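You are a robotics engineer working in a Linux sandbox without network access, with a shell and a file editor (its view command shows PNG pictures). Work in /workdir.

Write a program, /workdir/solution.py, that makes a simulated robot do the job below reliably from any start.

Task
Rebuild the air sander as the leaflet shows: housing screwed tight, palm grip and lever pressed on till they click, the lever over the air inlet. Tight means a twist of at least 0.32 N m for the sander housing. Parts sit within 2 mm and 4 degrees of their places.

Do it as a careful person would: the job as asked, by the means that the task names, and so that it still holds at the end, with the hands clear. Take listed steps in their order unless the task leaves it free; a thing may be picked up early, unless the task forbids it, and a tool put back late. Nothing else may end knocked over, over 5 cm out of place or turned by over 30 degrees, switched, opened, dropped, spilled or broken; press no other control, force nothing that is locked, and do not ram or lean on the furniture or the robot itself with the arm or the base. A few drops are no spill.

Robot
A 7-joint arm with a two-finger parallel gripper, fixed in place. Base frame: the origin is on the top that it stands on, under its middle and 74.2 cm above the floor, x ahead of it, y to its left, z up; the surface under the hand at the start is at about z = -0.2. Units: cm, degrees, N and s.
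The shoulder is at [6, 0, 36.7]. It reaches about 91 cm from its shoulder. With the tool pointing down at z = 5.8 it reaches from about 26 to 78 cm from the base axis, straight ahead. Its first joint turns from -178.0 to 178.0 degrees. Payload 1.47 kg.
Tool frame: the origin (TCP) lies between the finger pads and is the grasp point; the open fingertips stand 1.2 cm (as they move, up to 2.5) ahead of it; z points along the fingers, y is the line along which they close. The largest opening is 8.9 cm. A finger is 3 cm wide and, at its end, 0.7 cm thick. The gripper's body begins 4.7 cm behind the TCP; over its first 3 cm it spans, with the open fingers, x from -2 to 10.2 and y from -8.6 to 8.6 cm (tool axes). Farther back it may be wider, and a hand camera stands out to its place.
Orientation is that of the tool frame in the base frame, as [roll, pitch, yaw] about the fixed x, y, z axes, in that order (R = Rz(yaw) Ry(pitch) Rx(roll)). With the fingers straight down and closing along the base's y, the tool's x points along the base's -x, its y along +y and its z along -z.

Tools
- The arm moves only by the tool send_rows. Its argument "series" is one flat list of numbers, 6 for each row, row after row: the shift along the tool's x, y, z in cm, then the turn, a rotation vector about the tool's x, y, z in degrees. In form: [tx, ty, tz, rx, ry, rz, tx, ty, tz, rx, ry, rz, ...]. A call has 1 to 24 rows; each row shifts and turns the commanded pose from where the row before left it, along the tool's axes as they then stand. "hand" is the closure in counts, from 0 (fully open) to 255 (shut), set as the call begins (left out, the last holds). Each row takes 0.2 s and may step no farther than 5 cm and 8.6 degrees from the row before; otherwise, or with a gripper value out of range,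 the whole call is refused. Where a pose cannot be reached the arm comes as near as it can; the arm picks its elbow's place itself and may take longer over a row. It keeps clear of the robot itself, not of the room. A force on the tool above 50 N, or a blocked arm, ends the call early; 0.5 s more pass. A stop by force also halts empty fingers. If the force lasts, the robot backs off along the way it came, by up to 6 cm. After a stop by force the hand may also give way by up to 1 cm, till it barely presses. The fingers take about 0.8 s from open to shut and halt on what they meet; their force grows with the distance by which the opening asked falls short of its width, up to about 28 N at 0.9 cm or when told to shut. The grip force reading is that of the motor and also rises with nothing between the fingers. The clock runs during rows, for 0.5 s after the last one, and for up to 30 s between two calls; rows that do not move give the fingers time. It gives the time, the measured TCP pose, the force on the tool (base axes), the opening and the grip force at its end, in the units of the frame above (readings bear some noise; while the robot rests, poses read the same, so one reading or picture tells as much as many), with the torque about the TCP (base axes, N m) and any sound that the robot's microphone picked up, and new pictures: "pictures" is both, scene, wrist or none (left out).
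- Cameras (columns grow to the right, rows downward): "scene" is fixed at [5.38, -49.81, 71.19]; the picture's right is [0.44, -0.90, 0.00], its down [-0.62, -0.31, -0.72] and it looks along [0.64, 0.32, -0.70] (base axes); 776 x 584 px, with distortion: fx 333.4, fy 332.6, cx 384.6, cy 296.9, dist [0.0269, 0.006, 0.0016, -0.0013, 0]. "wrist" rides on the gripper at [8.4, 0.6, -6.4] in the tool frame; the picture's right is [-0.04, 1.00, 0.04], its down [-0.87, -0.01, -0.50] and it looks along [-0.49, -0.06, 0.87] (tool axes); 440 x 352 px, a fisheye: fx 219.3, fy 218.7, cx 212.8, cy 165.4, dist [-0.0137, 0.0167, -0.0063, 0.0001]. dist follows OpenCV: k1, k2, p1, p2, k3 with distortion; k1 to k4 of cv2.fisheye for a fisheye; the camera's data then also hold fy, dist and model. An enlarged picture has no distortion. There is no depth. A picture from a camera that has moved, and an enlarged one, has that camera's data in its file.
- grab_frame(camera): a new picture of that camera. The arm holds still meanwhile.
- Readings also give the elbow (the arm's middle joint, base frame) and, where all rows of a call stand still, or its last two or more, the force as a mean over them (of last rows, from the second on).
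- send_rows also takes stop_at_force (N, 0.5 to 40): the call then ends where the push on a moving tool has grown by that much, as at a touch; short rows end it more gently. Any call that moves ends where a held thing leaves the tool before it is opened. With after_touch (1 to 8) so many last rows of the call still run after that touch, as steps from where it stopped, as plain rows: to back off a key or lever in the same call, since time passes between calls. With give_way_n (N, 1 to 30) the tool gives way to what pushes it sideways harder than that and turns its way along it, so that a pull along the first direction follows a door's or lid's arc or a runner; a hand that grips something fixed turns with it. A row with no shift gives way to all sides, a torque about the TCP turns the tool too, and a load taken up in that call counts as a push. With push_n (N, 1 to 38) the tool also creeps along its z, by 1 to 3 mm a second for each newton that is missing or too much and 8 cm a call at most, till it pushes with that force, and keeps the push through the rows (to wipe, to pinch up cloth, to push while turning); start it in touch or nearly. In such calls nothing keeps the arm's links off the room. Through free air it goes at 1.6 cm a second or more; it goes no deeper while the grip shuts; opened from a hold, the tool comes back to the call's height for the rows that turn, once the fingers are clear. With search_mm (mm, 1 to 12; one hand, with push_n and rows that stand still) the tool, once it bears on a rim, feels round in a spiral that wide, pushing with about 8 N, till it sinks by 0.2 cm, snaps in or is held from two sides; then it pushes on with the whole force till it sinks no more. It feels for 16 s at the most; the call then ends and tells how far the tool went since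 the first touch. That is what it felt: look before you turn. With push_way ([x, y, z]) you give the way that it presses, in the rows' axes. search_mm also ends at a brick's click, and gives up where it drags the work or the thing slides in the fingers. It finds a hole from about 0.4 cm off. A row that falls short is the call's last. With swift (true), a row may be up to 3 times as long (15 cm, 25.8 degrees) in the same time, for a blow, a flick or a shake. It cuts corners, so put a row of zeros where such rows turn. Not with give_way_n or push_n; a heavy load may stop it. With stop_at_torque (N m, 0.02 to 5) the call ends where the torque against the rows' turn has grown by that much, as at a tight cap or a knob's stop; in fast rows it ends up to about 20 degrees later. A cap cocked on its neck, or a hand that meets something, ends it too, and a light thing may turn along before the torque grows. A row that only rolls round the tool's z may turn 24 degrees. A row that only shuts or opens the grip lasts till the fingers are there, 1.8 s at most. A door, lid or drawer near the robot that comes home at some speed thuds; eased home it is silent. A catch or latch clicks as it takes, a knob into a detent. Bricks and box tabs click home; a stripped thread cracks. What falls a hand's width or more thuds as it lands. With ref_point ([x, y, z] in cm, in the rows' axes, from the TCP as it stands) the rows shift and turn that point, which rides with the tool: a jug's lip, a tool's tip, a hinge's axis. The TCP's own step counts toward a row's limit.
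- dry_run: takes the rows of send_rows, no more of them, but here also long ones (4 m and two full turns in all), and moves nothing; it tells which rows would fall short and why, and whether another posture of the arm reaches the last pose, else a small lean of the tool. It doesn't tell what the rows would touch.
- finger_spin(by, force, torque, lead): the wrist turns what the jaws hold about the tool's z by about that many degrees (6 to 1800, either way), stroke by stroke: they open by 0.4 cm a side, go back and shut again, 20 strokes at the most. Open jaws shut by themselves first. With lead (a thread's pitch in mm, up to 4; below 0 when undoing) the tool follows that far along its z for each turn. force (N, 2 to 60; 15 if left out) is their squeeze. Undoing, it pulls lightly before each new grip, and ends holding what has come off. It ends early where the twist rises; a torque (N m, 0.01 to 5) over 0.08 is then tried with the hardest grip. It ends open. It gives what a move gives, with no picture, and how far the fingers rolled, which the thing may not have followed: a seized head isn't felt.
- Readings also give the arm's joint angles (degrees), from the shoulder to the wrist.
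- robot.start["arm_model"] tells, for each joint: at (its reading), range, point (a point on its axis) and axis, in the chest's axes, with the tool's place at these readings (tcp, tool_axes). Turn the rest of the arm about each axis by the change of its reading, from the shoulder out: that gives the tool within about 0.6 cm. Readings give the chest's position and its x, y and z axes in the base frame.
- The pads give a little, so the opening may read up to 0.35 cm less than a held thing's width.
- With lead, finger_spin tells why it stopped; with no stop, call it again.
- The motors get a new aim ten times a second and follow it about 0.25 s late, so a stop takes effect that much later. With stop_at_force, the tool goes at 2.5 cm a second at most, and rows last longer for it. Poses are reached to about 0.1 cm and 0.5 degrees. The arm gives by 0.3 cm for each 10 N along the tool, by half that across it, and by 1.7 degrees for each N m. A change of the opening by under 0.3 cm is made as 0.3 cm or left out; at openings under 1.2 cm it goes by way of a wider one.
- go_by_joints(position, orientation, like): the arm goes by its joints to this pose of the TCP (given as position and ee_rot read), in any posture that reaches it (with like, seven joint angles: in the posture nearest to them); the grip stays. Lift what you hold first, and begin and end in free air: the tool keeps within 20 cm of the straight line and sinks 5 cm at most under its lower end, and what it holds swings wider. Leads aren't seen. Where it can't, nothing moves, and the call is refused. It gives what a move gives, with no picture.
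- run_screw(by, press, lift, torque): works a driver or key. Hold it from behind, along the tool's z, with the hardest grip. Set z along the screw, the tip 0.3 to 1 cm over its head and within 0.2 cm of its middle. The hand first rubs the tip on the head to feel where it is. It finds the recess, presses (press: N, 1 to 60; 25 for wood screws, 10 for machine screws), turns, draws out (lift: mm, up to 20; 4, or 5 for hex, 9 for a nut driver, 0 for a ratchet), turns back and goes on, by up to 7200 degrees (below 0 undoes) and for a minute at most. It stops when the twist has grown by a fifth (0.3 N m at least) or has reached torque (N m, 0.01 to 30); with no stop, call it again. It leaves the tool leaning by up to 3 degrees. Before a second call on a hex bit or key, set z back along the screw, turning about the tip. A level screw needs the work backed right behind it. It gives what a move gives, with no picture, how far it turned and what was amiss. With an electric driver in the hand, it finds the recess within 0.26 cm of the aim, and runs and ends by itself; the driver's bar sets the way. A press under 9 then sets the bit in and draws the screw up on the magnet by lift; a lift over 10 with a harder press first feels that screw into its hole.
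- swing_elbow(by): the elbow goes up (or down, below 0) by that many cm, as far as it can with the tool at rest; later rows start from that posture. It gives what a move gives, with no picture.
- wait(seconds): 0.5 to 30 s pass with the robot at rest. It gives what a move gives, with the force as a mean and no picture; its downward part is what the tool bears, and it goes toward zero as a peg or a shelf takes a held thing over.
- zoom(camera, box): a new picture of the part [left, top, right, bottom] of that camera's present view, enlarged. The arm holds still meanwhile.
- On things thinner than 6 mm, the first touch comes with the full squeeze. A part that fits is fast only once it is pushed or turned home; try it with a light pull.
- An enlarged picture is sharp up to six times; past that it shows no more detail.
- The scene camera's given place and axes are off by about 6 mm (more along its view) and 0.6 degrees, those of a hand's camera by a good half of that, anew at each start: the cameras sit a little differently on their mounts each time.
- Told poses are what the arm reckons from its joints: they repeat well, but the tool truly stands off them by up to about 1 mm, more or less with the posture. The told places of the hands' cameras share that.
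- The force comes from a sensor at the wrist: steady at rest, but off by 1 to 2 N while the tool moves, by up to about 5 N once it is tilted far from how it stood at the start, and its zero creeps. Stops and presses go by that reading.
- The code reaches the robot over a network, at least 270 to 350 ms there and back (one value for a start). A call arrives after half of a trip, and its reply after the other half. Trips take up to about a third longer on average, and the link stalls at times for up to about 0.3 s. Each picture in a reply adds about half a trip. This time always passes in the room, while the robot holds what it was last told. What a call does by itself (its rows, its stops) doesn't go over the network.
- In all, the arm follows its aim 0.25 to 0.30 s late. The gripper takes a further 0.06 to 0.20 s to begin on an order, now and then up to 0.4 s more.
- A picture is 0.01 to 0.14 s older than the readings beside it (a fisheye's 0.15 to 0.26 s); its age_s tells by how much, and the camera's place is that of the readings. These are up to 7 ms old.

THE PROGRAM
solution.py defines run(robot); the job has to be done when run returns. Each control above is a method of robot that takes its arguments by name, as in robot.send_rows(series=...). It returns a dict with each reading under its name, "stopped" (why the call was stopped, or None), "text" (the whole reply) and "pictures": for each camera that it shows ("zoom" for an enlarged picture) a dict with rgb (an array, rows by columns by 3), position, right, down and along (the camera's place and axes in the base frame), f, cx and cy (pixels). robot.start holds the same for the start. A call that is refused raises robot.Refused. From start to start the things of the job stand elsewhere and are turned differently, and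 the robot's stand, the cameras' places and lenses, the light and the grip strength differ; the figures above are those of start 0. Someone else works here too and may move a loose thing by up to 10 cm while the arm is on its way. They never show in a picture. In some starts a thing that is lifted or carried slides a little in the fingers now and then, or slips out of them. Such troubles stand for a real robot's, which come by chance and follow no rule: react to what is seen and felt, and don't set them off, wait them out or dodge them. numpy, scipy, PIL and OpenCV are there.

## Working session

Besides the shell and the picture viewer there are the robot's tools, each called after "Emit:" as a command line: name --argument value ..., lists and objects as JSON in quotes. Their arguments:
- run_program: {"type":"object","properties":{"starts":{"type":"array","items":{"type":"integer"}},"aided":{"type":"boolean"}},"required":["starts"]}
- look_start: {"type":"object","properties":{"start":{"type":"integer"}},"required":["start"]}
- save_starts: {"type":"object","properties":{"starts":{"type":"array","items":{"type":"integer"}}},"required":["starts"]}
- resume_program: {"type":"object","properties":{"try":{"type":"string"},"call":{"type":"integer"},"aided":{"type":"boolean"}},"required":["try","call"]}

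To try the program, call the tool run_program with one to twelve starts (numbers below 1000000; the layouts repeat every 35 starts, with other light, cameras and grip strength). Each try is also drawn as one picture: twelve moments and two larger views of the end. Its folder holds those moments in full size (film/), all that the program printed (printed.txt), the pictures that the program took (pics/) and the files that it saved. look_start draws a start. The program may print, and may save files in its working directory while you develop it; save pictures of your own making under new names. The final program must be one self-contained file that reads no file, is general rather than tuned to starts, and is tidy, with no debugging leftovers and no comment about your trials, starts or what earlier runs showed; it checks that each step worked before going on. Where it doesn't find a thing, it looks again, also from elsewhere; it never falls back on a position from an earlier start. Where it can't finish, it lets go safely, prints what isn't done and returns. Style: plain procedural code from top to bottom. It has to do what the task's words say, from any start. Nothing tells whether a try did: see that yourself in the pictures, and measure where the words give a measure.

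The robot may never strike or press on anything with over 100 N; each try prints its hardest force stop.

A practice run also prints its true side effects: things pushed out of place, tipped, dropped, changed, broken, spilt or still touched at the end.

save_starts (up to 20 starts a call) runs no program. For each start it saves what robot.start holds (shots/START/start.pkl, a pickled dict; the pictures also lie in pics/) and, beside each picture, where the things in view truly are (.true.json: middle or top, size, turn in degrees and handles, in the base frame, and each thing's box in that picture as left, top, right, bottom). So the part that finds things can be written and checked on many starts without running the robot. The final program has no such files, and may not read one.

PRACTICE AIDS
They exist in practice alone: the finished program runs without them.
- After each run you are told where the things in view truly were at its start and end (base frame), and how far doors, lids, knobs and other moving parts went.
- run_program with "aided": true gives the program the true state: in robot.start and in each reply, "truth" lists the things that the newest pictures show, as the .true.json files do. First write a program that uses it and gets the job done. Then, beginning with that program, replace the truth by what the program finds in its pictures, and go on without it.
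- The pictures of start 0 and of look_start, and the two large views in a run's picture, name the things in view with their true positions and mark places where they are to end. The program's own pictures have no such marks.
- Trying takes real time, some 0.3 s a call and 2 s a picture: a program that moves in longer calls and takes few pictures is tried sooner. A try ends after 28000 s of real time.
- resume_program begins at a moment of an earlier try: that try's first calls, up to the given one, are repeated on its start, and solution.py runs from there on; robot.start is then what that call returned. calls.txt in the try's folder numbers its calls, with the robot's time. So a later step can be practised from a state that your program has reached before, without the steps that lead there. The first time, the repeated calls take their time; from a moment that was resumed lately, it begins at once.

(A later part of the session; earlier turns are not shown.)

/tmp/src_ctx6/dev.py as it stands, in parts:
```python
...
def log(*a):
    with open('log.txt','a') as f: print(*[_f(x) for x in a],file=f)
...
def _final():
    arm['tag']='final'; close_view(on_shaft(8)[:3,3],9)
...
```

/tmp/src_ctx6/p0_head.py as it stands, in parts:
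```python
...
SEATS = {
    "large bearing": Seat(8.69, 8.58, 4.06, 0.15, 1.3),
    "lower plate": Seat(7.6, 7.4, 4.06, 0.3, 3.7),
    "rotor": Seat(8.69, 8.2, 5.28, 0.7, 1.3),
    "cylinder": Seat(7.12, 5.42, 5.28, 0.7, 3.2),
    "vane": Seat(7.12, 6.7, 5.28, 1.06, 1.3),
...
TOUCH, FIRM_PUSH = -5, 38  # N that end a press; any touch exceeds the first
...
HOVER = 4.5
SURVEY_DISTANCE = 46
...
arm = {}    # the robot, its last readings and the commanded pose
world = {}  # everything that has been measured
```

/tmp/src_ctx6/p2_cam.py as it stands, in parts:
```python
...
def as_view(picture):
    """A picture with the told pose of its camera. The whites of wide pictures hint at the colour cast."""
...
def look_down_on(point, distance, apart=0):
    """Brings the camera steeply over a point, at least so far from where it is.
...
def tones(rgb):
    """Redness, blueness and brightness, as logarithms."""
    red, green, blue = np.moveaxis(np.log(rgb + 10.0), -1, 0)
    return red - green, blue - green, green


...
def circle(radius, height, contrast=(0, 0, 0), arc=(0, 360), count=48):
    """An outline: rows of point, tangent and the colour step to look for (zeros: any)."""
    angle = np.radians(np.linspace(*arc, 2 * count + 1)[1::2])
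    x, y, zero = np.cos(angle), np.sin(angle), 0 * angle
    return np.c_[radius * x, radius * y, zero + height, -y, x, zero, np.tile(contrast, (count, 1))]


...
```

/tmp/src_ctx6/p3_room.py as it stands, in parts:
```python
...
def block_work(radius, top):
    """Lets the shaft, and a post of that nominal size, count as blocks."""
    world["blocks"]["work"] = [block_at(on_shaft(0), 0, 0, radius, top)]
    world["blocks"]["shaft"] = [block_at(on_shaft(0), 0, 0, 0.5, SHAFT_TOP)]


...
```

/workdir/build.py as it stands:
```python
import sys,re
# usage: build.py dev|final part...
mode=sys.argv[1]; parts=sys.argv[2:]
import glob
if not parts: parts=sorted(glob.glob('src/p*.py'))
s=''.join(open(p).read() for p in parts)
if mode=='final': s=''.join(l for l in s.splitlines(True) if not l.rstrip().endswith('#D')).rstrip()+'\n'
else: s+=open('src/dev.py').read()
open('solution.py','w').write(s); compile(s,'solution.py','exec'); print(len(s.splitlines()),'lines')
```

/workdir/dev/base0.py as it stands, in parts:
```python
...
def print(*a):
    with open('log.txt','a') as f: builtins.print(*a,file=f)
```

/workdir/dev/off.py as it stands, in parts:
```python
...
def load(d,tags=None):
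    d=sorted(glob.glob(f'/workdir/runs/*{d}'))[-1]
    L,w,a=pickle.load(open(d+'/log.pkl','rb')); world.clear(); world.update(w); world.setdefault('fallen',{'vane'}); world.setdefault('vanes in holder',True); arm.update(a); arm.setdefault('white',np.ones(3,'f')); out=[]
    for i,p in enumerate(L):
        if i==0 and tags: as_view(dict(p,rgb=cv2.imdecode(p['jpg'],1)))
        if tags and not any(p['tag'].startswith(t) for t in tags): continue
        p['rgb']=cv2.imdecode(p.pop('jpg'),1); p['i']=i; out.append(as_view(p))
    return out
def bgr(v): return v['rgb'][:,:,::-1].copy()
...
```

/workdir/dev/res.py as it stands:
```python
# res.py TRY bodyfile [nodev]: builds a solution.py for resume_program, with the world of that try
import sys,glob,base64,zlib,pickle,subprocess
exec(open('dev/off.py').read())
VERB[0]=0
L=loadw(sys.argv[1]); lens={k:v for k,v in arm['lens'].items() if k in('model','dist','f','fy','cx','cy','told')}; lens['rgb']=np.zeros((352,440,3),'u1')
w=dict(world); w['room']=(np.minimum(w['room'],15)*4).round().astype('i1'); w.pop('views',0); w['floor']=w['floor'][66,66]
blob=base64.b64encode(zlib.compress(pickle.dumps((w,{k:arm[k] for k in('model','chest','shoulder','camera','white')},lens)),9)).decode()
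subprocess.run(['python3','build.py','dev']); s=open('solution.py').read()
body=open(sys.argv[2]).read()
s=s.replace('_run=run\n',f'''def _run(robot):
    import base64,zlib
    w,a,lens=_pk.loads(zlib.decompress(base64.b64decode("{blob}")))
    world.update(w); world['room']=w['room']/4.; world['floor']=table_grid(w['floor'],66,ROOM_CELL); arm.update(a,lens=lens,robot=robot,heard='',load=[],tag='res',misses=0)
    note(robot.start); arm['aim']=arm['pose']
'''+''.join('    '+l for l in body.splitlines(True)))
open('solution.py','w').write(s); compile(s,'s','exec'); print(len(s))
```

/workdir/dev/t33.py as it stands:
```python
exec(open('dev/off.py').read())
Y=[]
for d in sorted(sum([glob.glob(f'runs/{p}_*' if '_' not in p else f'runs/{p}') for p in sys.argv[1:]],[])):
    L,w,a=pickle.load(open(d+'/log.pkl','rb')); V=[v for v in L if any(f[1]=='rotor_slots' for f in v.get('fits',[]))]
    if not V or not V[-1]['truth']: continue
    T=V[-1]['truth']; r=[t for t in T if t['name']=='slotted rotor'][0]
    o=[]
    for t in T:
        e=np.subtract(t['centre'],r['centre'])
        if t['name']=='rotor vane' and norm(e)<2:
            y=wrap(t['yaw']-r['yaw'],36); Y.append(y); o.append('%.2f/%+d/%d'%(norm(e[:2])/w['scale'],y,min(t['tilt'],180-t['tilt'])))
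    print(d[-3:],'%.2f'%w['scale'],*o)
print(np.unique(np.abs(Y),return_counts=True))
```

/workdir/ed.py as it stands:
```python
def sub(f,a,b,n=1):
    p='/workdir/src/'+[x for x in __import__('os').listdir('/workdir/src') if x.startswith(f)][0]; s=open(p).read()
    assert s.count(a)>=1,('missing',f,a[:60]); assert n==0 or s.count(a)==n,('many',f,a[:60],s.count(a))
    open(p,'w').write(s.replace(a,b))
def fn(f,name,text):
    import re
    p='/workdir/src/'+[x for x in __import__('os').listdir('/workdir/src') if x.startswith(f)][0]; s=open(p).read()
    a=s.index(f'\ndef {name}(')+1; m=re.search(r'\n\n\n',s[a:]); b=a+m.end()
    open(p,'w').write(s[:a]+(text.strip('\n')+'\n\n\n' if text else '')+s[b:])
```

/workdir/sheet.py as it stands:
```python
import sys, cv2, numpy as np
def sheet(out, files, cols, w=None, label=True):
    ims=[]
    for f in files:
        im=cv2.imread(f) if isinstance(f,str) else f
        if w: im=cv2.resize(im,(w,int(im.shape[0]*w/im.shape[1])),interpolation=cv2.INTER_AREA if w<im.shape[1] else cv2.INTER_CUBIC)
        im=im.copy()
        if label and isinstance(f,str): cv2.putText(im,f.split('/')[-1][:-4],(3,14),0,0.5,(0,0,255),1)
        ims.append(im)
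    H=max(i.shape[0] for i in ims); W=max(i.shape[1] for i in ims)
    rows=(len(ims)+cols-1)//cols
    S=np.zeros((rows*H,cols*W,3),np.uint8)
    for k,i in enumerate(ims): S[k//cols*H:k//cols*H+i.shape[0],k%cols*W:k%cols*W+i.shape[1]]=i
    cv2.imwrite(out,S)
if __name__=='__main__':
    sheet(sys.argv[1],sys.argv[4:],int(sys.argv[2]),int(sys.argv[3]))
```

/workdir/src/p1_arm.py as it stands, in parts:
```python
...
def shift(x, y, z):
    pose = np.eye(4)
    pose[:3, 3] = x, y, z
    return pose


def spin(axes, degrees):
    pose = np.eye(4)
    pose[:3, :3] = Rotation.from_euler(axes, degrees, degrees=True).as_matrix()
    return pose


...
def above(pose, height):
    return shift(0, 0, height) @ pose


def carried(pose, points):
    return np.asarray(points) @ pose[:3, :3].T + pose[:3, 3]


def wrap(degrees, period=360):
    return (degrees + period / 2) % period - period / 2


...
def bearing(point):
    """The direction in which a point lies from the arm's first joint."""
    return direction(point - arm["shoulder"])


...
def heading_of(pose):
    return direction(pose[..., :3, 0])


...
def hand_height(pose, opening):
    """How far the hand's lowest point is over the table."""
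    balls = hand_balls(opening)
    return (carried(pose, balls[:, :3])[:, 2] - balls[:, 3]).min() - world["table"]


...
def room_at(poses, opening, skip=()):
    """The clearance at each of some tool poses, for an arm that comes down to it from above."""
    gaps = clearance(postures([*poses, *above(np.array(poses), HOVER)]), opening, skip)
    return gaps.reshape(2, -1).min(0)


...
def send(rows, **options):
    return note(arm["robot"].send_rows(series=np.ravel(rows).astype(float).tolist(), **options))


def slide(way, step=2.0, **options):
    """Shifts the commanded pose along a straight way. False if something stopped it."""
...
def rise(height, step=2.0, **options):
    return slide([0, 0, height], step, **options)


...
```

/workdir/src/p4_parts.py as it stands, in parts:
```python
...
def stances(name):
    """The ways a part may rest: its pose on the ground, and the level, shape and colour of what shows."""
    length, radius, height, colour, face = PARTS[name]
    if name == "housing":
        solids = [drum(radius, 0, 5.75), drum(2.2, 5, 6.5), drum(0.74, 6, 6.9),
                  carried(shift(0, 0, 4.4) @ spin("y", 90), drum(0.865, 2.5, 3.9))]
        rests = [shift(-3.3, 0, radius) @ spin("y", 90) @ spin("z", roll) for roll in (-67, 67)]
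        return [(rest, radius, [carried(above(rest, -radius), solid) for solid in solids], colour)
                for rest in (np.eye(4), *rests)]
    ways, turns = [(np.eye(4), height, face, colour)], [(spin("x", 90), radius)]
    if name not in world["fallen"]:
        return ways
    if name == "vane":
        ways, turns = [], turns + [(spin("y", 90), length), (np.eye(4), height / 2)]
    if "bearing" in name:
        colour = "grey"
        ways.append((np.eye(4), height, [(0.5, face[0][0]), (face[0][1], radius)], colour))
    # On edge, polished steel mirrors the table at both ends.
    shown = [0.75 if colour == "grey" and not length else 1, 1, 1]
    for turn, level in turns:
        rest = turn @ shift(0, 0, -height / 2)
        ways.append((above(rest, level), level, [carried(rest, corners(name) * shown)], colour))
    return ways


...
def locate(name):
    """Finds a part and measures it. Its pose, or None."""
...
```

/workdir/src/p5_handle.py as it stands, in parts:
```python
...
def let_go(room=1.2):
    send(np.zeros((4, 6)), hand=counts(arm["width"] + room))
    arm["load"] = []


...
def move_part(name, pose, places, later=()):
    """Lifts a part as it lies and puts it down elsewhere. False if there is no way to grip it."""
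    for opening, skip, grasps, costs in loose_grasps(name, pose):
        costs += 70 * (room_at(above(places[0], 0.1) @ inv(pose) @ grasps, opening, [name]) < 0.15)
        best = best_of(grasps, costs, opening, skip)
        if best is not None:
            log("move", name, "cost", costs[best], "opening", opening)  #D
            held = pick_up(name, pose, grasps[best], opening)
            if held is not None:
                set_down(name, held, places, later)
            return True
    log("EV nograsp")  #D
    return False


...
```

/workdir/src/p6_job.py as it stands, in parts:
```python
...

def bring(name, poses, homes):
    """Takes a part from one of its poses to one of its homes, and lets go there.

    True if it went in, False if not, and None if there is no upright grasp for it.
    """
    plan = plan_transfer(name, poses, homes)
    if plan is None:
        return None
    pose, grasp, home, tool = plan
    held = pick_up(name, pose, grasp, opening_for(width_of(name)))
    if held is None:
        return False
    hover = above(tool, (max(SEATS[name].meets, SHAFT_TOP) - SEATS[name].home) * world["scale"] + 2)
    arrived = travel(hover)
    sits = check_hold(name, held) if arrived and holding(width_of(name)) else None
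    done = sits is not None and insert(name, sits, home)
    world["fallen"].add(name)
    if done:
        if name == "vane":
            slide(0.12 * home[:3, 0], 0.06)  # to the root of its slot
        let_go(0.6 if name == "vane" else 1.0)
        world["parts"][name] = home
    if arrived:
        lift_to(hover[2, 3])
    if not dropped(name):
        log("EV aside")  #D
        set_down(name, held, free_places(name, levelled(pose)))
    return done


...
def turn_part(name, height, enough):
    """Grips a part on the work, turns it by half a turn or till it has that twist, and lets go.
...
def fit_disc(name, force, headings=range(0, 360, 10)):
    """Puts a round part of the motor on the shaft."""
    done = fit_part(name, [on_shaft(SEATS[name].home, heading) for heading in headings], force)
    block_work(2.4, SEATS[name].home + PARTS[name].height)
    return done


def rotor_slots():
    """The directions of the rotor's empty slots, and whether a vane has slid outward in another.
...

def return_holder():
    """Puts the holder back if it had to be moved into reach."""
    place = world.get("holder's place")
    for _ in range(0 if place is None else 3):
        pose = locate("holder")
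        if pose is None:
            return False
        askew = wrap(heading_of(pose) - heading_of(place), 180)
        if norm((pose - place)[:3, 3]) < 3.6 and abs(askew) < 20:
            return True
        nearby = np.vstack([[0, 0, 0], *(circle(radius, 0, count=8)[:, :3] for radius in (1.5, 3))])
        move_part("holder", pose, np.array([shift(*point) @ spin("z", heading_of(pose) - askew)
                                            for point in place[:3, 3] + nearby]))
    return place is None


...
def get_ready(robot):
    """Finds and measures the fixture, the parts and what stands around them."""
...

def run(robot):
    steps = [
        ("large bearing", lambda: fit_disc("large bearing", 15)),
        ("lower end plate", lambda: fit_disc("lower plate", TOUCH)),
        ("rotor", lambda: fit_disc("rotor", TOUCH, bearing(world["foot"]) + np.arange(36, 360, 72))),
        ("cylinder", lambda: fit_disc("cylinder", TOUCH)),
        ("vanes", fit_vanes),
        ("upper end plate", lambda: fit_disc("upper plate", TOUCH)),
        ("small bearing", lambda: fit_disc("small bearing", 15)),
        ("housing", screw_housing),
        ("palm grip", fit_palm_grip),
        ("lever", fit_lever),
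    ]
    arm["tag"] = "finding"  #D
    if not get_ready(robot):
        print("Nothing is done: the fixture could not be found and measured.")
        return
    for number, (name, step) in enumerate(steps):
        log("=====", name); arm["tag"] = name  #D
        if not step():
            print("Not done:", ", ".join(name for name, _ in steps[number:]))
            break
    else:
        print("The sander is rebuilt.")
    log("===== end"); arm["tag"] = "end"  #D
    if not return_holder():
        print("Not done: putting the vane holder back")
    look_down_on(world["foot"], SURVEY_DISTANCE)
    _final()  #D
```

```bash
cd /workdir && ls runs | tail -8; cat > /tmp/b.py <<'EOF'
block_work(2.4,7.14)
def rep():
    rotor_slots(); T=arm['truth']; r=[t for t in T if t['name']=='slotted rotor'][0]; o=[]
    for t in T:
        e=np.subtract(t['centre'],r['centre'])
        if t['name']=='rotor vane' and norm(e)<2: o.append('%.2f/%+d/%d'%(norm(e[:2])/world['scale'],wrap(t['yaw']-r['yaw'],36),min(t['tilt'],180-t['tilt'])))
    print([(t['name'][:9],t['yaw']) for t in T if t['name'] in('slotted rotor','motor cylinder','lower end plate')],*o)
rep()
for s in range(3):
    turn_part("cylinder", SEATS["cylinder"].home, 0); rep()
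EOF
python3 dev/res.py 036_start288 /tmp/b.py; python3 dev/t33.py 037
```

```text
036_start275
036_start277
036_start284
036_start288
036_start292
037_start288
038_start277
039_start254
1835 lines
3487836
288 1.07 1.13/+2/0 1.18/+2/0 1.14/+3/0 1.14/+1/0 1.16/+2/0
(array([1., 2., 3.]), array([1, 3, 1]))
```

Emit:
resume_program --try "036_start288" --call 431 --aided true

```text
start 288: the program ran to its end; ended at 809 s after 39 calls; force stops 0; side effects: none; picture: runs/040_start288/film.png
truly, at the start (base frame, cm): large bearing middle [58.5, 31.4, 0.4], turned 87.0 degrees; lower end plate middle [46.6, 19.7, 0.7], turned 155.0 degrees; slotted rotor middle [43.2, 44.8, 0.9], turned -25.0 degrees; motor cylinder middle [36.5, 22.1, 0.9], turned 11.0 degrees; rotor vane middle [15.6, 18.2, 1.3], turned 119.0 degrees; rotor vane middle [18.4, 19.5, 1.3], turned -71.0 degrees; rotor vane middle [21.1, 20.7, 1.3], turned -72.0 degrees; rotor vane middle [23.8, 22.0, 1.3], turned -62.0 degrees; rotor vane middle [26.5, 23.2, 1.3], turned -65.0 degrees; upper end plate middle [31.3, 50.0, 0.5], turned -45.0 degrees; small bearing middle [19.9, 35.1, 0.4], turned -159.0 degrees; sander housing middle [48.2, 29.6, 2.1], turned -72.0 degrees; palm grip middle [66.9, 52.9, 0.5], turned -39.0 degrees; throttle lever middle [46.9, 52.5, 0.4], turned 55.0 degrees; vane holder middle [21.1, 20.7, 0.4], turned 25.0 degrees; leaflet middle [9.7, 53.6, 13.4], turned 47.0 degrees
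truly, at the end (base frame, cm): large bearing middle [39.7, 34.9, 4.7], turned 105.0 degrees; lower end plate middle [39.7, 34.9, 5.1], turned 146.0 degrees; slotted rotor middle [39.7, 34.9, 6.5], turned -92.0 degrees; motor cylinder middle [39.6, 34.9, 6.6], turned -155.0 degrees; rotor vane middle [40.8, 34.5, 6.5], turned 161.0 degrees; rotor vane middle [40.4, 35.9, 6.5], turned 55.0 degrees; rotor vane middle [38.5, 34.6, 6.5], turned -162.0 degrees; rotor vane middle [39.0, 35.9, 6.5], turned 125.0 degrees; rotor vane middle [39.6, 33.7, 6.5], turned -90.0 degrees; upper end plate middle [31.3, 50.0, 0.5], turned -45.0 degrees; small bearing middle [19.9, 35.1, 0.4], turned -159.0 degrees; sander housing middle [48.2, 29.6, 2.1], turned -72.0 degrees; palm grip middle [66.9, 52.9, 0.5], turned -39.0 degrees; throttle lever middle [46.9, 52.5, 0.4], turned 55.0 degrees; vane holder middle [27.6, 22.9, 0.5], turned -20.0 degrees; leaflet middle [9.7, 53.6, 13.4], turned 47.0 degrees
[('lower end', 172.0), ('slotted r', -64.0), ('motor cyl', 25.0)] 1.13/-1/0 1.34/+1/0 1.13/+1/0 1.17/-1/0 1.13/+0/0
[('lower end', 163.0), ('slotted r', -74.0), ('motor cyl', -155.0)] 1.22/+0/0 1.22/+3/0 1.07/+2/0 1.07/+0/0 1.18/+1/0
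[('lower end', 154.0), ('slotted r', -83.0), ('motor cyl', 25.0)] 1.16/+0/0 1.14/+2/0 1.09/+2/0 1.06/+0/0 1.14/+1/0
[('lower end', 146.0), ('slotted r', -92.0), ('motor cyl', -155.0)] 1.10/+1/0 1.14/+3/0 1.16/+2/0 1.14/+1/0 1.13/+2/0
```

```bash
cd /workdir && cp -r src /tmp/src_ctx7 && python3 - <<'EOF'
from ed import *
sub('p6','''        if name == "vane":
            slide(0.12 * home[:3, 0], 0.06)  # to the root of its slot
''','''        if name == "vane":
            bed_vane(home, last=len(homes) == 1)
''')
sub('p6','''def bring(name, poses, homes):''','''def bed_vane(home, last):
    """Takes the held vane to the root of its slot. The last turns the rotor, which squares the others."""
    slide(0.1 * home[:3, 0] + [0, 0, 0.06], 0.06)
    if last:
        shaft = carried(inv(arm["pose"]), world["foot"]) * [1, 1, 0]
        send([[0, 0, 0, 0, 0, -np.copysign(2, arm["joints"][6])]] * 10, ref_point=shaft.tolist())
        arm["aim"] = arm["pose"]


def bring(name, poses, homes):''')
EOF
cat > src/x_vanes.py <<'EOF'
# ---- practice only: stops after the vanes
def _run(robot):
    arm['tag']='finding'
    if not get_ready(robot): return
    for n,f in (("lower end plate", lambda: fit_disc("lower plate", TOUCH)),("rotor", lambda: fit_disc("rotor", TOUCH, bearing(world["foot"]) + np.arange(36, 360, 72))),("cylinder", lambda: fit_disc("cylinder", TOUCH)),("vanes", fit_vanes)):
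        log('=====',n); arm['tag']=n
        if not f(): print('failed',n); return
EOF
cat build.py; grep -n "^#3[89][0-9] \|^#4[012][0-9] " runs/035_start254/log.txt | grep "pic" 
```

```text
import sys,re
# usage: build.py dev|final part...
mode=sys.argv[1]; parts=sys.argv[2:]
import glob
if not parts: parts=sorted(glob.glob('src/p*.py'))
s=''.join(open(p).read() for p in parts)
if mode=='final': s=''.join(l for l in s.splitlines(True) if not l.rstrip().endswith('#D')).rstrip()+'\n'
else: s+=open('src/dev.py').read()
open('solution.py','w').write(s); compile(s,'solution.py','exec'); print(len(s.splitlines()),'lines')
543:#382 pic 68 zoom vanes
560:#396 pic 69 zoom vanes
565:#399 pic 70 zoom vanes
567:#400 pic 71 zoom vanes
571:#403 pic 72 zoom vanes
578:#407 pic 73 zoom vanes
604:#428 pic 74 zoom vanes
```

```bash
cd /workdir && python3 - <<'EOF'
from ed import *
sub('p5','''        costs += 70 * (room_at(above(places[0], 0.1) @ inv(pose) @ grasps, opening, [name]) < 0.15)
''','''        unsuited = room_at(above(places[0], 0.1) @ inv(pose) @ grasps, opening, [name]) < 0.15
        costs[unsuited] += 70 if len(places) > 1 else np.inf
''')
fn('p6','return_holder','''def return_holder():
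    """Puts the holder back if it had to be moved into reach: at its very place, or else close by."""
    place = world.get("holder's place")
    nearby = np.vstack([[0, 0, 0], *(circle(radius, 0, count=8)[:, :3] for radius in (1.5, 3))])
    for spots in () if place is None else (nearby[:1], nearby, nearby, nearby):
        pose = locate("holder")
        if pose is None:
            return False
        askew = wrap(heading_of(pose) - heading_of(place), 180)
        if norm((pose - place)[:3, 3]) < 3.6 and abs(askew) < 20:
            return True
        move_part("holder", pose, np.array([shift(*point) @ spin("z", heading_of(pose) - askew)
                                            for point in place[:3, 3] + spots]))
    return place is None
''')
fn('p6','run','''def run(robot):
    arm["tag"] = "finding"  #D
    if not get_ready(robot):
        print("Nothing is done: the fixture could not be found and measured.")
        return
    steps = {
        "large bearing": lambda: fit_disc("large bearing", 15),
        "lower end plate": lambda: fit_disc("lower plate", TOUCH),
        "rotor": lambda: fit_disc("rotor", TOUCH, bearing(world["foot"]) + np.arange(36, 360, 72)),
        "cylinder": lambda: fit_disc("cylinder", TOUCH),
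        "vanes": fit_vanes,
        "upper end plate": lambda: fit_disc("upper plate", TOUCH),
        "small bearing": lambda: fit_disc("small bearing", 15),
        "housing": screw_housing,
        "palm grip": fit_palm_grip,
        "lever": fit_lever,
    }
    left = list(steps)
    try:
        for name, step in steps.items():
            log("=====", name); arm["tag"] = name  #D
            if not step():
                break
            left.remove(name)
        log("===== end"); arm["tag"] = "end"  #D
        if not return_holder():
            left.append("putting the vane holder back")
    except robot.Refused as refusal:
        print("The robot refused a call:", refusal)
        if arm["load"]:
            rise(-hand_height(arm["pose"], arm["width"]), 0.5, stop_at_force=3)
        let_go()
        rise(HOVER)
    look_down_on(world["foot"], SURVEY_DISTANCE)
    print("Not done: " + ", ".join(left) if left else "The sander is rebuilt.")
    _final()  #D
''')
EOF
python3 build.py dev; tail -5 src/p6_job.py
```

```text
1852 lines
    look_down_on(world["foot"], SURVEY_DISTANCE)
    print("Not done: " + ", ".join(left) if left else "The sander is rebuilt.")
    _final()  #D
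```

Emit:
run_program --starts '[318,321,325,293,295,298,299,300,302,304,307,312]' --aided true

```text
start 318: the program ran to its end; ended at 1204 s after 729 calls; force stops 0; side effects: none; picture: runs/041_start318/film.png
truly, at the start (base frame, cm): large bearing middle [69.4, -5.5, -0.2], turned 29.0 degrees; lower end plate middle [50.9, -0.2, 0.1], turned -72.0 degrees; slotted rotor middle [32.4, 0.6, 0.3], turned 115.0 degrees; motor cylinder middle [37.6, 8.1, 0.3], turned -8.0 degrees; upper end plate middle [69.5, 8.0, 0.0], turned 136.0 degrees; small bearing middle [50.7, 30.2, -0.2], turned 128.0 degrees; sander housing middle [62.0, 23.6, 1.5], turned -144.0 degrees; palm grip middle [31.7, 27.4, 0.0], turned 156.0 degrees; throttle lever middle [78.3, 22.5, -0.1], turned 5.0 degrees; vane holder middle [39.7, 18.8, -0.1], turned -9.0 degrees; leaflet middle [58.3, 45.3, 12.6], turned 11.0 degrees; tool oil bottle middle [3.2, 50.0, 10.2], turned -40.0 degrees
truly, at the end (base frame, cm): sander housing middle [59.5, 10.4, 7.0], turned -37.0 degrees; palm grip middle [58.1, 11.4, 9.7], turned 133.0 degrees; throttle lever middle [59.4, 10.4, 11.0], turned -37.0 degrees; vane holder middle [39.9, 18.8, -0.1], turned -9.0 degrees
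The sander is rebuilt.

start 321: the program ran to its end; ended at 1244 s after 744 calls; force stops 0; side effects: none; picture: runs/041_start321/film.png
truly, at the start (base frame, cm): large bearing middle [53.9, 27.7, -0.3], turned 96.0 degrees; lower end plate middle [38.0, 53.5, 0.1], turned 121.0 degrees; slotted rotor middle [24.6, 15.9, 0.3], turned -170.0 degrees; motor cylinder middle [33.4, 40.6, 0.3], turned 145.0 degrees; rotor vane middle [23.7, 22.5, 0.6], turned -19.0 degrees; rotor vane middle [24.8, 25.3, 0.6], turned -21.0 degrees; rotor vane middle [25.8, 28.0, 0.6], turned 152.0 degrees; rotor vane middle [26.9, 30.7, 0.6], turned -21.0 degrees; rotor vane middle [28.0, 33.5, 0.6], turned 152.0 degrees; upper end plate middle [38.4, 13.8, -0.1], turned 144.0 degrees; small bearing middle [39.4, 25.8, -0.3], turned -121.0 degrees; sander housing middle [54.2, 48.5, 1.4], turned 51.0 degrees; palm grip middle [78.3, 33.2, -0.1], turned 171.0 degrees; throttle lever middle [62.2, 41.3, -0.2], turned 17.0 degrees; vane holder middle [25.8, 28.0, -0.2], turned 69.0 degrees
truly, at the end (base frame, cm): sander housing middle [43.1, 38.2, 6.8], turned 112.0 degrees; palm grip middle [43.8, 36.6, 9.6], turned -171.0 degrees; throttle lever middle [43.2, 38.0, 10.8], turned 112.0 degrees; vane holder middle [25.8, 28.0, -0.2], turned 69.0 degrees
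The sander is rebuilt.

start 325: the program ran to its end; ended at 1297 s after 761 calls; force stops 0; side effects: none; picture: runs/041_start325/film.png
truly, at the start (base frame, cm): large bearing middle [39.1, 57.3, 0.3], turned -28.0 degrees; lower end plate middle [44.6, 69.2, 0.6], turned -168.0 degrees; slotted rotor middle [26.5, 18.6, 0.8], turned 126.0 degrees; motor cylinder middle [66.4, 54.9, 0.8], turned -154.0 degrees; upper end plate middle [49.7, 36.7, 0.5], turned -83.0 degrees; small bearing middle [22.8, 24.3, 0.3], turned 150.0 degrees; sander housing middle [68.4, 37.4, 2.1], turned -70.0 degrees; palm grip middle [48.5, 51.0, 0.5], turned -174.0 degrees; throttle lever middle [47.6, 57.7, 0.4], turned 14.0 degrees; leaflet middle [15.4, 54.9, 13.1], turned 49.0 degrees; vane holder middle [21.4, 38.8, 0.4], turned 58.0 degrees
truly, at the end (base frame, cm): sander housing middle [38.8, 41.1, 7.7], turned -93.0 degrees; palm grip middle [38.8, 42.8, 10.5], turned 179.0 degrees; throttle lever middle [38.8, 41.2, 11.7], turned -93.0 degrees; leaflet middle [15.4, 54.9, 13.1], turned 49.0 degrees; vane holder middle [21.4, 38.8, 0.4], turned 58.0 degrees
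The sander is rebuilt.

start 293: the program ran to its end; ended at 1329 s after 763 calls; force stops 0; side effects: none; picture: runs/041_start293/film.png
truly, at the start (base frame, cm): large bearing middle [30.2, 37.6, 0.0], turned -53.0 degrees; lower end plate middle [42.3, 28.2, 0.3], turned -138.0 degrees; slotted rotor middle [56.4, 64.0, 0.5], turned 146.0 degrees; motor cylinder middle [47.8, 44.2, 0.5], turned 64.0 degrees; rotor vane middle [10.4, 39.6, 0.8], turned -16.0 degrees; rotor vane middle [11.2, 42.3, 0.8], turned 170.0 degrees; rotor vane middle [11.9, 45.0, 0.8], turned 161.0 degrees; rotor vane middle [12.7, 47.7, 0.8], turned -16.0 degrees; rotor vane middle [13.5, 50.4, 0.8], turned 159.0 degrees; upper end plate middle [53.5, 52.0, 0.2], turned 116.0 degrees; small bearing middle [23.0, 49.4, 0.0], turned 57.0 degrees; sander housing middle [31.0, 65.2, 1.6], turned -161.0 degrees; palm grip middle [41.9, 17.2, 0.2], turned 59.0 degrees; throttle lever middle [36.4, 37.9, 0.1], turned -107.0 degrees
truly, at the end (base frame, cm): sander housing middle [34.6, 47.1, 6.7], turned -92.0 degrees; palm grip middle [34.6, 48.8, 9.3], turned 94.0 degrees; throttle lever middle [34.6, 47.3, 10.4], turned -92.0 degrees; vane holder middle [11.9, 45.0, 0.1], turned 74.0 degrees; leaflet middle [7.3, 69.2, 13.8], turned 52.0 degrees
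The sander is rebuilt.

start 295: the program ran to its end; ended at 1313 s after 767 calls; force stops 0; side effects: none; picture: runs/041_start295/film.png
truly, at the start (base frame, cm): large bearing middle [38.5, 24.7, 0.4], turned -99.0 degrees; lower end plate middle [49.0, 15.1, 0.7], turned -54.0 degrees; slotted rotor middle [75.1, 21.8, 0.9], turned 137.0 degrees; motor cylinder middle [48.8, 45.8, 0.9], turned -28.0 degrees; upper end plate middle [63.1, 32.9, 0.6], turned -102.0 degrees; small bearing middle [42.2, 19.8, 0.4], turned 138.0 degrees; sander housing middle [40.8, 52.8, 2.0], turned 129.0 degrees; palm grip middle [30.2, 40.8, 0.6], turned -179.0 degrees; throttle lever middle [58.6, 58.6, 0.4], turned 53.0 degrees; leaflet middle [22.1, 61.5, 12.9], turned 45.0 degrees; tool oil bottle middle [-24.9, 26.1, 10.1], turned 5.0 degrees; vane holder middle [30.6, 14.8, 0.5], turned 81.0 degrees
truly, at the end (base frame, cm): sander housing middle [45.0, 34.3, 7.2], turned 135.0 degrees; palm grip middle [46.2, 33.2, 9.8], turned 168.0 degrees; throttle lever middle [45.1, 34.2, 10.9], turned 136.0 degrees; vane holder middle [30.6, 14.8, 0.5], turned 81.0 degrees
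The sander is rebuilt.

start 298: the program crashed; ended at 13 s after 8 calls; force stops 0; side effects: none; picture: runs/041_start298/film.png
truly, at the start (base frame, cm): large bearing middle [54.4, 16.7, -0.3], turned 142.0 degrees; lower end plate middle [30.4, 40.8, 0.1], turned 43.0 degrees; slotted rotor middle [51.5, 27.2, 0.3], turned 135.0 degrees; motor cylinder middle [26.6, 53.2, 0.3], turned 53.0 degrees; rotor vane middle [16.0, 35.3, 0.7], turned 3.0 degrees; upper end plate middle [34.4, 10.1, -0.1], turned 109.0 degrees; small bearing middle [52.0, 39.4, -0.3], turned 97.0 degrees; sander housing middle [49.8, 61.6, 1.5], turned 42.0 degrees; palm grip middle [40.1, 48.5, -0.1], turned 18.0 degrees; throttle lever middle [59.9, 51.2, -0.2], turned 54.0 degrees; vane holder middle [16.7, 29.2, -0.2], turned 97.0 degrees; leaflet middle [12.0, 60.5, 11.7], turned 43.0 degrees
truly, at the end (base frame, cm): large bearing middle [54.4, 16.7, -0.3], turned 142.0 degrees; lower end plate middle [30.4, 40.8, 0.1], turned 43.0 degrees; slotted rotor middle [51.5, 27.2, 0.3], turned 135.0 degrees; motor cylinder middle [26.6, 53.2, 0.3], turned 53.0 degrees; upper end plate middle [34.4, 10.1, -0.1], turned 109.0 degrees; small bearing middle [52.0, 39.4, -0.3], turned 97.0 degrees; sander housing middle [49.8, 61.6, 1.5], turned 42.0 degrees; palm grip middle [40.1, 48.5, -0.1], turned 18.0 degrees; throttle lever middle [59.9, 51.2, -0.2], turned 54.0 degrees
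Traceback (most recent call last):
  File "solution.py", line 1849, in run
    try: _run(_Spy(robot))
         ~~~~^^^^^^^^^^^^^
  File "solution.py", line 1768, in run
    if not get_ready(robot):
           ~~~~~~~~~^^^^^^^
  File "solution.py", line 1751, in get_ready
    world["foot"] = find_fixture(start["pictures"]["scene"])
                    ~~~~~~~~~~~~^^^^^^^^^^^^^^^^^^^^^^^^^^^^
  File "solution.py", line 632, in find_fixture
    place = spot_fixture(whole_view(), place) if seen else None
            ~~~~~~~~~~~~^^^^^^^^^^^^^^^^^^^^^
  File "solution.py", line 616, in spot_fixture
    blue, warm, table = (sample(view, grid, colours(view)[name]) for name in ("blue", "warm", "table"))
    ^^^^^^^^^^^^^^^^^
  File "solution.py", line 616, in <genexpr>
    blue, warm, table = (sample(view, grid, colours(view)[name]) for name in ("blue", "warm", "table"))
                                            ~~~~~~~^^^^^^
  File "solution.py", line 461, in colours
    r, b, level = world["green"]
                  ~~~~~^^^^^^^^^
KeyError: 'green'

start 299: the program ran to its end; ended at 1467 s after 845 calls; force stops 0; side effects: none; picture: runs/041_start299/film.png
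truly, at the start (base frame, cm): large bearing middle [56.4, 28.5, 0.1], turned -16.0 degrees; lower end plate middle [51.1, 21.1, 0.5], turned 84.0 degrees; slotted rotor middle [16.3, 29.8, 0.6], turned -62.0 degrees; motor cylinder middle [33.7, 33.2, 0.7], turned -93.0 degrees; upper end plate middle [24.2, 22.8, 0.3], turned 134.0 degrees; small bearing middle [27.5, 38.8, 0.1], turned 86.0 degrees; sander housing middle [51.8, 45.1, 1.9], turned 63.0 degrees; palm grip middle [72.6, 45.7, 0.3], turned -57.0 degrees; throttle lever middle [61.9, 49.6, 0.2], turned 37.0 degrees; leaflet middle [19.3, 56.8, 12.5], turned 32.0 degrees; tool oil bottle middle [-18.5, 31.7, 10.0], turned 25.0 degrees
truly, at the end (base frame, cm): sander housing middle [44.5, 29.3, 7.4], turned -68.0 degrees; palm grip middle [43.9, 31.0, 10.2], turned -45.0 degrees; throttle lever middle [44.5, 29.5, 11.4], turned -68.0 degrees; vane holder middle [27.1, 12.1, 0.2], turned 11.0 degrees
The sander is rebuilt.

start 300: the program ran to its end; ended at 1859 s after 987 calls; force stops 0; side effects: none; picture: runs/041_start300/film.png
truly, at the start (base frame, cm): large bearing middle [55.8, 39.5, -0.3], turned -160.0 degrees; lower end plate middle [52.5, 24.4, 0.0], turned -115.0 degrees; slotted rotor middle [26.3, 10.9, 0.2], turned -160.0 degrees; motor cylinder middle [63.4, 37.3, 0.2], turned 46.0 degrees; upper end plate middle [57.1, 12.2, -0.1], turned -121.0 degrees; small bearing middle [65.5, 51.6, -0.3], turned -90.0 degrees; sander housing middle [41.7, 46.2, 1.4], turned -90.0 degrees; palm grip middle [39.7, 16.0, -0.1], turned -64.0 degrees; throttle lever middle [58.2, 51.2, -0.2], turned 7.0 degrees; vane holder middle [21.2, 25.2, -0.2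], turned 54.0 degrees
truly, at the end (base frame, cm): lower end plate middle [41.0, 31.1, 4.3], turned -91.0 degrees; slotted rotor middle [41.0, 31.1, 5.7], turned -140.0 degrees; motor cylinder middle [41.1, 31.1, 5.7], turned 60.0 degrees; rotor vane middle [20.3, 23.8, 0.5], turned -54.0 degrees; upper end plate middle [57.1, 12.2, -0.1], turned -121.0 degrees; small bearing middle [65.5, 51.6, -0.3], turned -90.0 degrees; sander housing middle [41.7, 46.2, 1.4], turned -90.0 degrees; palm grip middle [39.7, 16.0, -0.1], turned -64.0 degrees; throttle lever middle [58.2, 51.2, -0.2], turned 7.0 degrees; vane holder middle [21.2, 25.2, -0.2], turned 54.0 degrees; leaflet middle [12.0, 43.2, 13.4], turned 45.0 degrees
Not done: vanes, upper end plate, small bearing, housing, palm grip, lever

start 302: the program ran to its end; ended at 1429 s after 800 calls; force stops 0; side effects: none; picture: runs/041_start302/film.png
truly, at the start (base frame, cm): large bearing middle [29.5, 47.8, 0.3], turned -74.0 degrees; lower end plate middle [56.7, 46.0, 0.6], turned 36.0 degrees; slotted rotor middle [8.9, 24.5, 0.8], turned 116.0 degrees; motor cylinder middle [29.2, 21.9, 0.8], turned 126.0 degrees; rotor vane middle [19.6, 29.4, 1.1], turned -30.0 degrees; rotor vane middle [21.0, 31.9, 1.1], turned -34.0 degrees; rotor vane middle [22.4, 34.4, 1.1], turned 147.0 degrees; rotor vane middle [23.9, 36.9, 1.1], turned -28.0 degrees; rotor vane middle [25.3, 39.4, 1.1], turned -30.0 degrees; upper end plate middle [52.4, 32.8, 0.5], turned -13.0 degrees; small bearing middle [31.9, 26.1, 0.3], turned 166.0 degrees; sander housing middle [43.0, 69.2, 1.9], turned -92.0 degrees; palm grip middle [42.8, 52.6, 0.5], turned -166.0 degrees; throttle lever middle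 [51.6, 57.2, 0.3], turned 1.0 degrees; vane holder middle [22.5, 34.4, 0.4], turned 60.0 degrees
truly, at the end (base frame, cm): sander housing middle [34.5, 43.4, 7.2], turned -114.0 degrees; palm grip middle [35.2, 45.0, 9.9], turned -156.0 degrees; throttle lever middle [34.5, 43.6, 11.1], turned -114.0 degrees; vane holder middle [22.5, 34.4, 0.4], turned 60.0 degrees; leaflet middle [10.4, 64.7, 13.9], turned 48.0 degrees
The sander is rebuilt.

start 304: the program ran to its end; ended at 948 s after 537 calls; force stops 0; side effects: none; picture: runs/041_start304/film.png
truly, at the start (base frame, cm): large bearing middle [56.7, 13.5, -0.4], turned -89.0 degrees; lower end plate middle [65.6, 16.8, -0.1], turned 112.0 degrees; slotted rotor middle [46.9, 11.3, 0.1], turned -50.0 degrees; motor cylinder middle [62.7, 56.2, 0.1], turned 38.0 degrees; upper end plate middle [59.3, 32.0, -0.2], turned 85.0 degrees; small bearing middle [54.0, 20.2, -0.4], turned 172.0 degrees; sander housing middle [41.7, 36.8, 1.2], turned -3.0 degrees; palm grip middle [25.7, 1.5, -0.2], turned -118.0 degrees; throttle lever middle [54.6, 49.1, -0.4], turned 41.0 degrees; vane holder middle [29.5, 16.6, -0.3], turned 42.0 degrees; leaflet middle [27.3, 49.8, 12.1], turned 40.0 degrees
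truly, at the end (base frame, cm): lower end plate middle [50.1, 26.9, 4.1], turned 136.0 degrees; slotted rotor middle [50.1, 26.9, 5.5], turned 24.0 degrees; motor cylinder middle [50.1, 26.9, 5.5], turned 46.0 degrees; rotor vane middle [50.0, 28.1, 5.5], turned 96.0 degrees; rotor vane middle [49.5, 25.9, 5.5], turned -122.0 degrees; rotor vane middle [49.0, 27.1, 5.5], turned 166.0 degrees; rotor vane middle [50.9, 26.0, 5.5], turned 130.0 degrees; rotor vane middle [51.2, 27.4, 5.5], turned -161.0 degrees; upper end plate middle [59.3, 32.0, -0.2], turned 85.0 degrees; small bearing middle [54.0, 20.2, -0.4], turned 172.0 degrees; sander housing middle [41.7, 36.8, 1.2], turned -3.0 degrees; palm grip middle [25.7, 1.5, -0.2], turned -118.0 degrees; throttle lever middle [54.6, 49.1, -0.4], turned 41.0 degrees; vane holder middle [29.8, 16.8, -0.3], turned 42.0 degrees; leaflet middle [27.3, 49.8, 12.1], turned 40.0 degrees
Not done: vanes, upper end plate, small bearing, housing, palm grip, lever

start 307: the program ran to its end; ended at 1426 s after 816 calls; force stops 0; side effects: none; picture: runs/041_start307/film.png
truly, at the start (base frame, cm): large bearing middle [26.4, 43.6, 0.2], turned 45.0 degrees; lower end plate middle [47.3, 20.6, 0.5], turned -90.0 degrees; slotted rotor middle [24.5, 19.4, 0.7], turned -168.0 degrees; motor cylinder middle [18.4, 44.5, 0.7], turned -68.0 degrees; rotor vane middle [44.3, 56.0, 1.1], turned 159.0 degrees; rotor vane middle [43.4, 53.3, 1.1], turned 163.0 degrees; rotor vane middle [42.6, 50.5, 1.1], turned -18.0 degrees; rotor vane middle [41.7, 47.8, 1.1], turned 163.0 degrees; rotor vane middle [40.9, 45.1, 1.1], turned 163.0 degrees; upper end plate middle [37.5, 7.6, 0.4], turned 32.0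 degrees; small bearing middle [34.0, 43.2, 0.2], turned -54.0 degrees; sander housing middle [39.5, 34.8, 1.9], turned -177.0 degrees; palm grip middle [49.1, 48.5, 0.4], turned 13.0 degrees; throttle lever middle [21.5, 8.6, 0.3], turned -101.0 degrees; leaflet middle [67.5, 26.0, 13.2], turned -95.0 degrees; supply box middle [64.0, -22.0, 3.0], turned -126.0 degrees
truly, at the end (base frame, cm): sander housing middle [30.5, 29.3, 7.1], turned -11.0 degrees; palm grip middle [28.9, 29.6, 9.7], turned 50.0 degrees; throttle lever middle [30.4, 29.3, 10.9], turned -12.0 degrees
The sander is rebuilt.

start 312: the program ran to its end; ended at 1487 s after 841 calls; force stops 1, the hardest at 70 N; side effects: none; picture: runs/041_start312/film.png
truly, at the start (base frame, cm): large bearing middle [52.0, 17.3, 0.3], turned -34.0 degrees; lower end plate middle [38.2, 9.0, 0.6], turned -82.0 degrees; slotted rotor middle [30.9, 4.0, 0.8], turned 31.0 degrees; motor cylinder middle [32.8, 20.1, 0.8], turned -59.0 degrees; rotor vane middle [18.8, 8.9, 1.2], turned 164.0 degrees; rotor vane middle [19.4, 11.8, 1.2], turned -11.0 degrees; rotor vane middle [20.0, 14.8, 1.2], turned -11.0 degrees; rotor vane middle [20.6, 17.7, 1.2], turned -11.0 degrees; rotor vane middle [21.2, 20.6, 1.2], turned -11.0 degrees; upper end plate middle [47.0, 36.9, 0.5], turned -33.0 degrees; small bearing middle [59.8, 22.8, 0.3], turned 118.0 degrees; sander housing middle [28.7, 35.4, 2.0], turned -124.0 degrees; palm grip middle [41.0, 54.7, 0.5], turned 91.0 degrees; throttle lever middle [44.7, 47.1, 0.4], turned 45.0 degrees; leaflet middle [6.6, 43.9, 12.4], turned 34.0 degrees
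truly, at the end (base frame, cm): sander housing middle [40.7, 27.3, 7.5], turned -97.0 degrees; palm grip middle [40.9, 29.0, 10.3], turned 61.0 degrees; throttle lever middle [40.7, 27.5, 11.5], turned -97.0 degrees; vane holder middle [27.4, 18.3, 0.4], turned 110.0 degrees; leaflet middle [6.6, 43.9, 12.4], turned 34.0 degrees
Not done: putting the vane holder back
```

```bash
cd /workdir && python3 dev/sum.py 041; python3 dev/t33.py 041; cat dev/show.py; python3 - <<'EOF'
exec(open('dev/off.py').read())
L,w,a=pickle.load(open('runs/041_start298/log.pkl','rb'))
p=L[0]; p['rgb']=cv2.imdecode(p['jpg'],1); v=as_view(p); print(arm['white']); r,b,l=tones(v['soft']); print([np.percentile(t[100:250,100:300],[10,50,90]) for t in (r,b,l)])
cv2.imwrite('v/a.png',bgr(v))
EOF
```

```text
293 L13 The sander is rebuilt. |LB i =-0.03|LEP i =0.02|R mv40 i =-0.01|C i =-0.04|V i i i i i|UEP i =0.00|SB i =0.03|H mv2 tip i =0.01 0.460|PG i SLIP#689 =0.01  snap|L mv31 feel 10.880 i =-0.03  snap|E
295 L15 The sander is rebuilt. |LB i =-0.03|LEP i =-0.00|R mv10 i =-0.04|C i =-0.05|V i i i i i|UEP i =-0.01|SB i SLIP#510 =-0.00|H mv0 tip i =-0.01 0.440|PG i =-0.07  snap|L mv20 feel 10.870 i =-0.03  snap|E
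298 L18 Traceback (most recent call last):
  File "<frozen runpy>" CRASH KeyError: 'green'
299 L19 The sander is rebuilt. |LB i =-0.01|LEP feel 7.640 i =0.02|R gone mv10 i =0.02|C i =-0.01|V i i i mv0 i i|UEP feel 8.250 i =-0.01|SB i =0.02|H tip i =-0.02 0.460|PG mv30 i =-0.01  snap|L mv10 i =-0.01  snap|E mv4
300 L20 Not done: vanes |LB i =-0.03|LEP i =-0.02|R mv10 i =-0.01|C i =-0.04|V SLIP#290 lost mv1 nogrip mv1 nogrip mv30 nogrip mv1 nogrip mv1 nogrip mv11 nogrip mv11 nogrip mv1 nogrip mv11 nogrip mv11 nogrip mv62 nogrip mv30 nogrip mv31 nogrip mv11 nogrip mv11 nogrip mv30 nogrip mv30 nogrip mv11 nogrip mv47 nogrip mv11 nogrip mv11 nogrip mv11 nogrip mv72 nogrip mv1 nogrip mv1 nogrip mv11 nogrip mv31 nogrip mv60 nogrip mv40 nogrip|E
302 L22 The sander is rebuilt. |LB mv34 gone i =-0.06|LEP i =-0.01|R mv20 i =-0.02|C i =-0.03|V i i i i i|UEP i =-0.03|SB i =-0.01|H mv75 tip i =-0.04 0.450|PG i =-0.04  snap|L mv12 feel 10.880 i =-0.05  snap|E
304 L24 Not done: vanes |LB i =-0.02|LEP i =0.00|R i =-0.03|C mv30 i =-0.01|V i i i i mv0 i cam cam cam cam|E mv3
307 L27 The sander is rebuilt. |LB i =0.02|LEP i =0.04|R i =0.00|C SLIP#218 lost i =0.01|V i i i i i|UEP feel 8.380 i =-0.00|SB i =0.03|H tip SLIP#546 stuck i =-0.01 0.440|PG i =-0.01  snap|L mv22 feel 11.150 i feel 11.070+ feel 11.120+ feel 11.150+ feel 11.140+ aside feel 10.860 i =-0.02  snap|E
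312 L32 Not done: putting the vane holder back |LB i =-0.01|LEP i =0.00|R i =0.02|C i =-0.00|V i mv120 i i i i cam|UEP i =-0.00|SB i =0.04|H mv4 tip i =0.01 0.480|PG i =0.01  snap|L feel 10.920 i =-0.03  snap|E mv52 mv73 mv73 mv73 F50#835
318 L3 The sander is rebuilt. |LB i =-0.03|LEP i =0.01|R gone i =-0.01|C i =-0.00|V i i i i i|UEP feel 8.340 i =-0.03|SB i =0.01|H tip i =0.01 0.440|PG i =-0.02  snap|L mv10 feel 10.880 i =-0.02  snap|E
321 L6 The sander is rebuilt. |LB i =-0.01|LEP gone i =0.02|R i =-0.00|C i =-0.03|V i i i i i|UEP i =-0.02|SB i =-0.00|H tip i =0.00 0.460|PG mv30 i SLIP#693 =-0.00  snap|L i =-0.04  snap|E
325 L10 The sander is rebuilt. |LB i =-0.04|LEP mv30 i =0.04|R i =-0.01|C mv40 i =-0.01|V i i i i i|UEP i =-0.04|SB i =0.02|H tip i =-0.01 0.500|PG i =-0.03  snap|L feel 10.840 i =-0.03  snap|E
293 1.00 1.21/+5/0 1.08/+4/0 1.17/+5/0 1.11/+1/0 1.14/+5/0
295 1.01 1.09/+0/0 1.13/-5/0 1.16/-5/0 1.07/-5/0 1.07/-5/0
299 1.08 1.12/+5/0 1.12/+0/0 1.20/+6/0 1.06/+5/0 1.08/+5/0
300 1.04
302 1.03 1.10/+5/0 1.09/+5/0 1.17/+5/0 1.11/+5/0 1.07/-3/0
304 1.02 1.18/+0/0 1.20/-2/0 1.10/-2/0 1.12/-2/0 1.15/-5/0
307 1.03 1.08/-1/0 1.05/+5/0 1.11/+6/0 1.11/+6/0 1.14/+5/0
312 1.07 1.09/-6/0 1.13/-6/0 1.25/-6/0 1.14/-3/0 1.13/-6/0
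318 1.07 1.12/+6/0 1.10/+6/0 1.16/+6/0 1.09/+6/0 1.13/-2/0
321 1.05 1.15/-5/0 1.14/-5/0 1.07/-5/0 1.06/-5/0 1.06/-1/0
325 1.09 1.13/+0/0 1.19/-5/0 1.10/-5/0 1.17/-5/0 1.07/-5/0
(array([0., 1., 2., 3., 4., 5., 6.]), array([ 4,  3,  4,  2,  1, 25, 11]))
exec(open('dev/off.py').read())
# show.py start sel [cols width]; sel: a-b,c or fit:<caller> or name:<part>
L=load('start'+sys.argv[1]); sel=sys.argv[2]; ims=[]
if ':' in sel:
    k,w=sel.split(':'); V=[v for v in L if any(f[{'name':0,'fit':1}[k]]==w for f in v.get('fits',[]))]
else:
    V=[]
    for s in sel.split(','):
        if s.startswith('last'): V+=L[-int(s[4:]):]
        else: a=[int(x) for x in s.split('-')]; V+=L[a[0]:a[-1]+1]
for v in V:
    im=bgr(v)
    for n,who,g,f,P in v.get('fits',[]):
        v['rgb']=im[:,:,::-1]; im=drawfit(v,n,P)
    ims.append(lab(im,f"{v['i']} {v['tag']} "+' '.join(f"{f[3]:.2f}" for f in v.get('fits',[]))))
sheet('v/a.png',ims,int(sys.argv[3]) if len(sys.argv)>3 else 5,int(sys.argv[4]) if len(sys.argv)>4 else 320)
[151. 144. 137.]
[array([-0.023,  0.025,  0.081]), array([-0.311, -0.027, -0.018]), array([4.541, 4.866, 4.955])]
```

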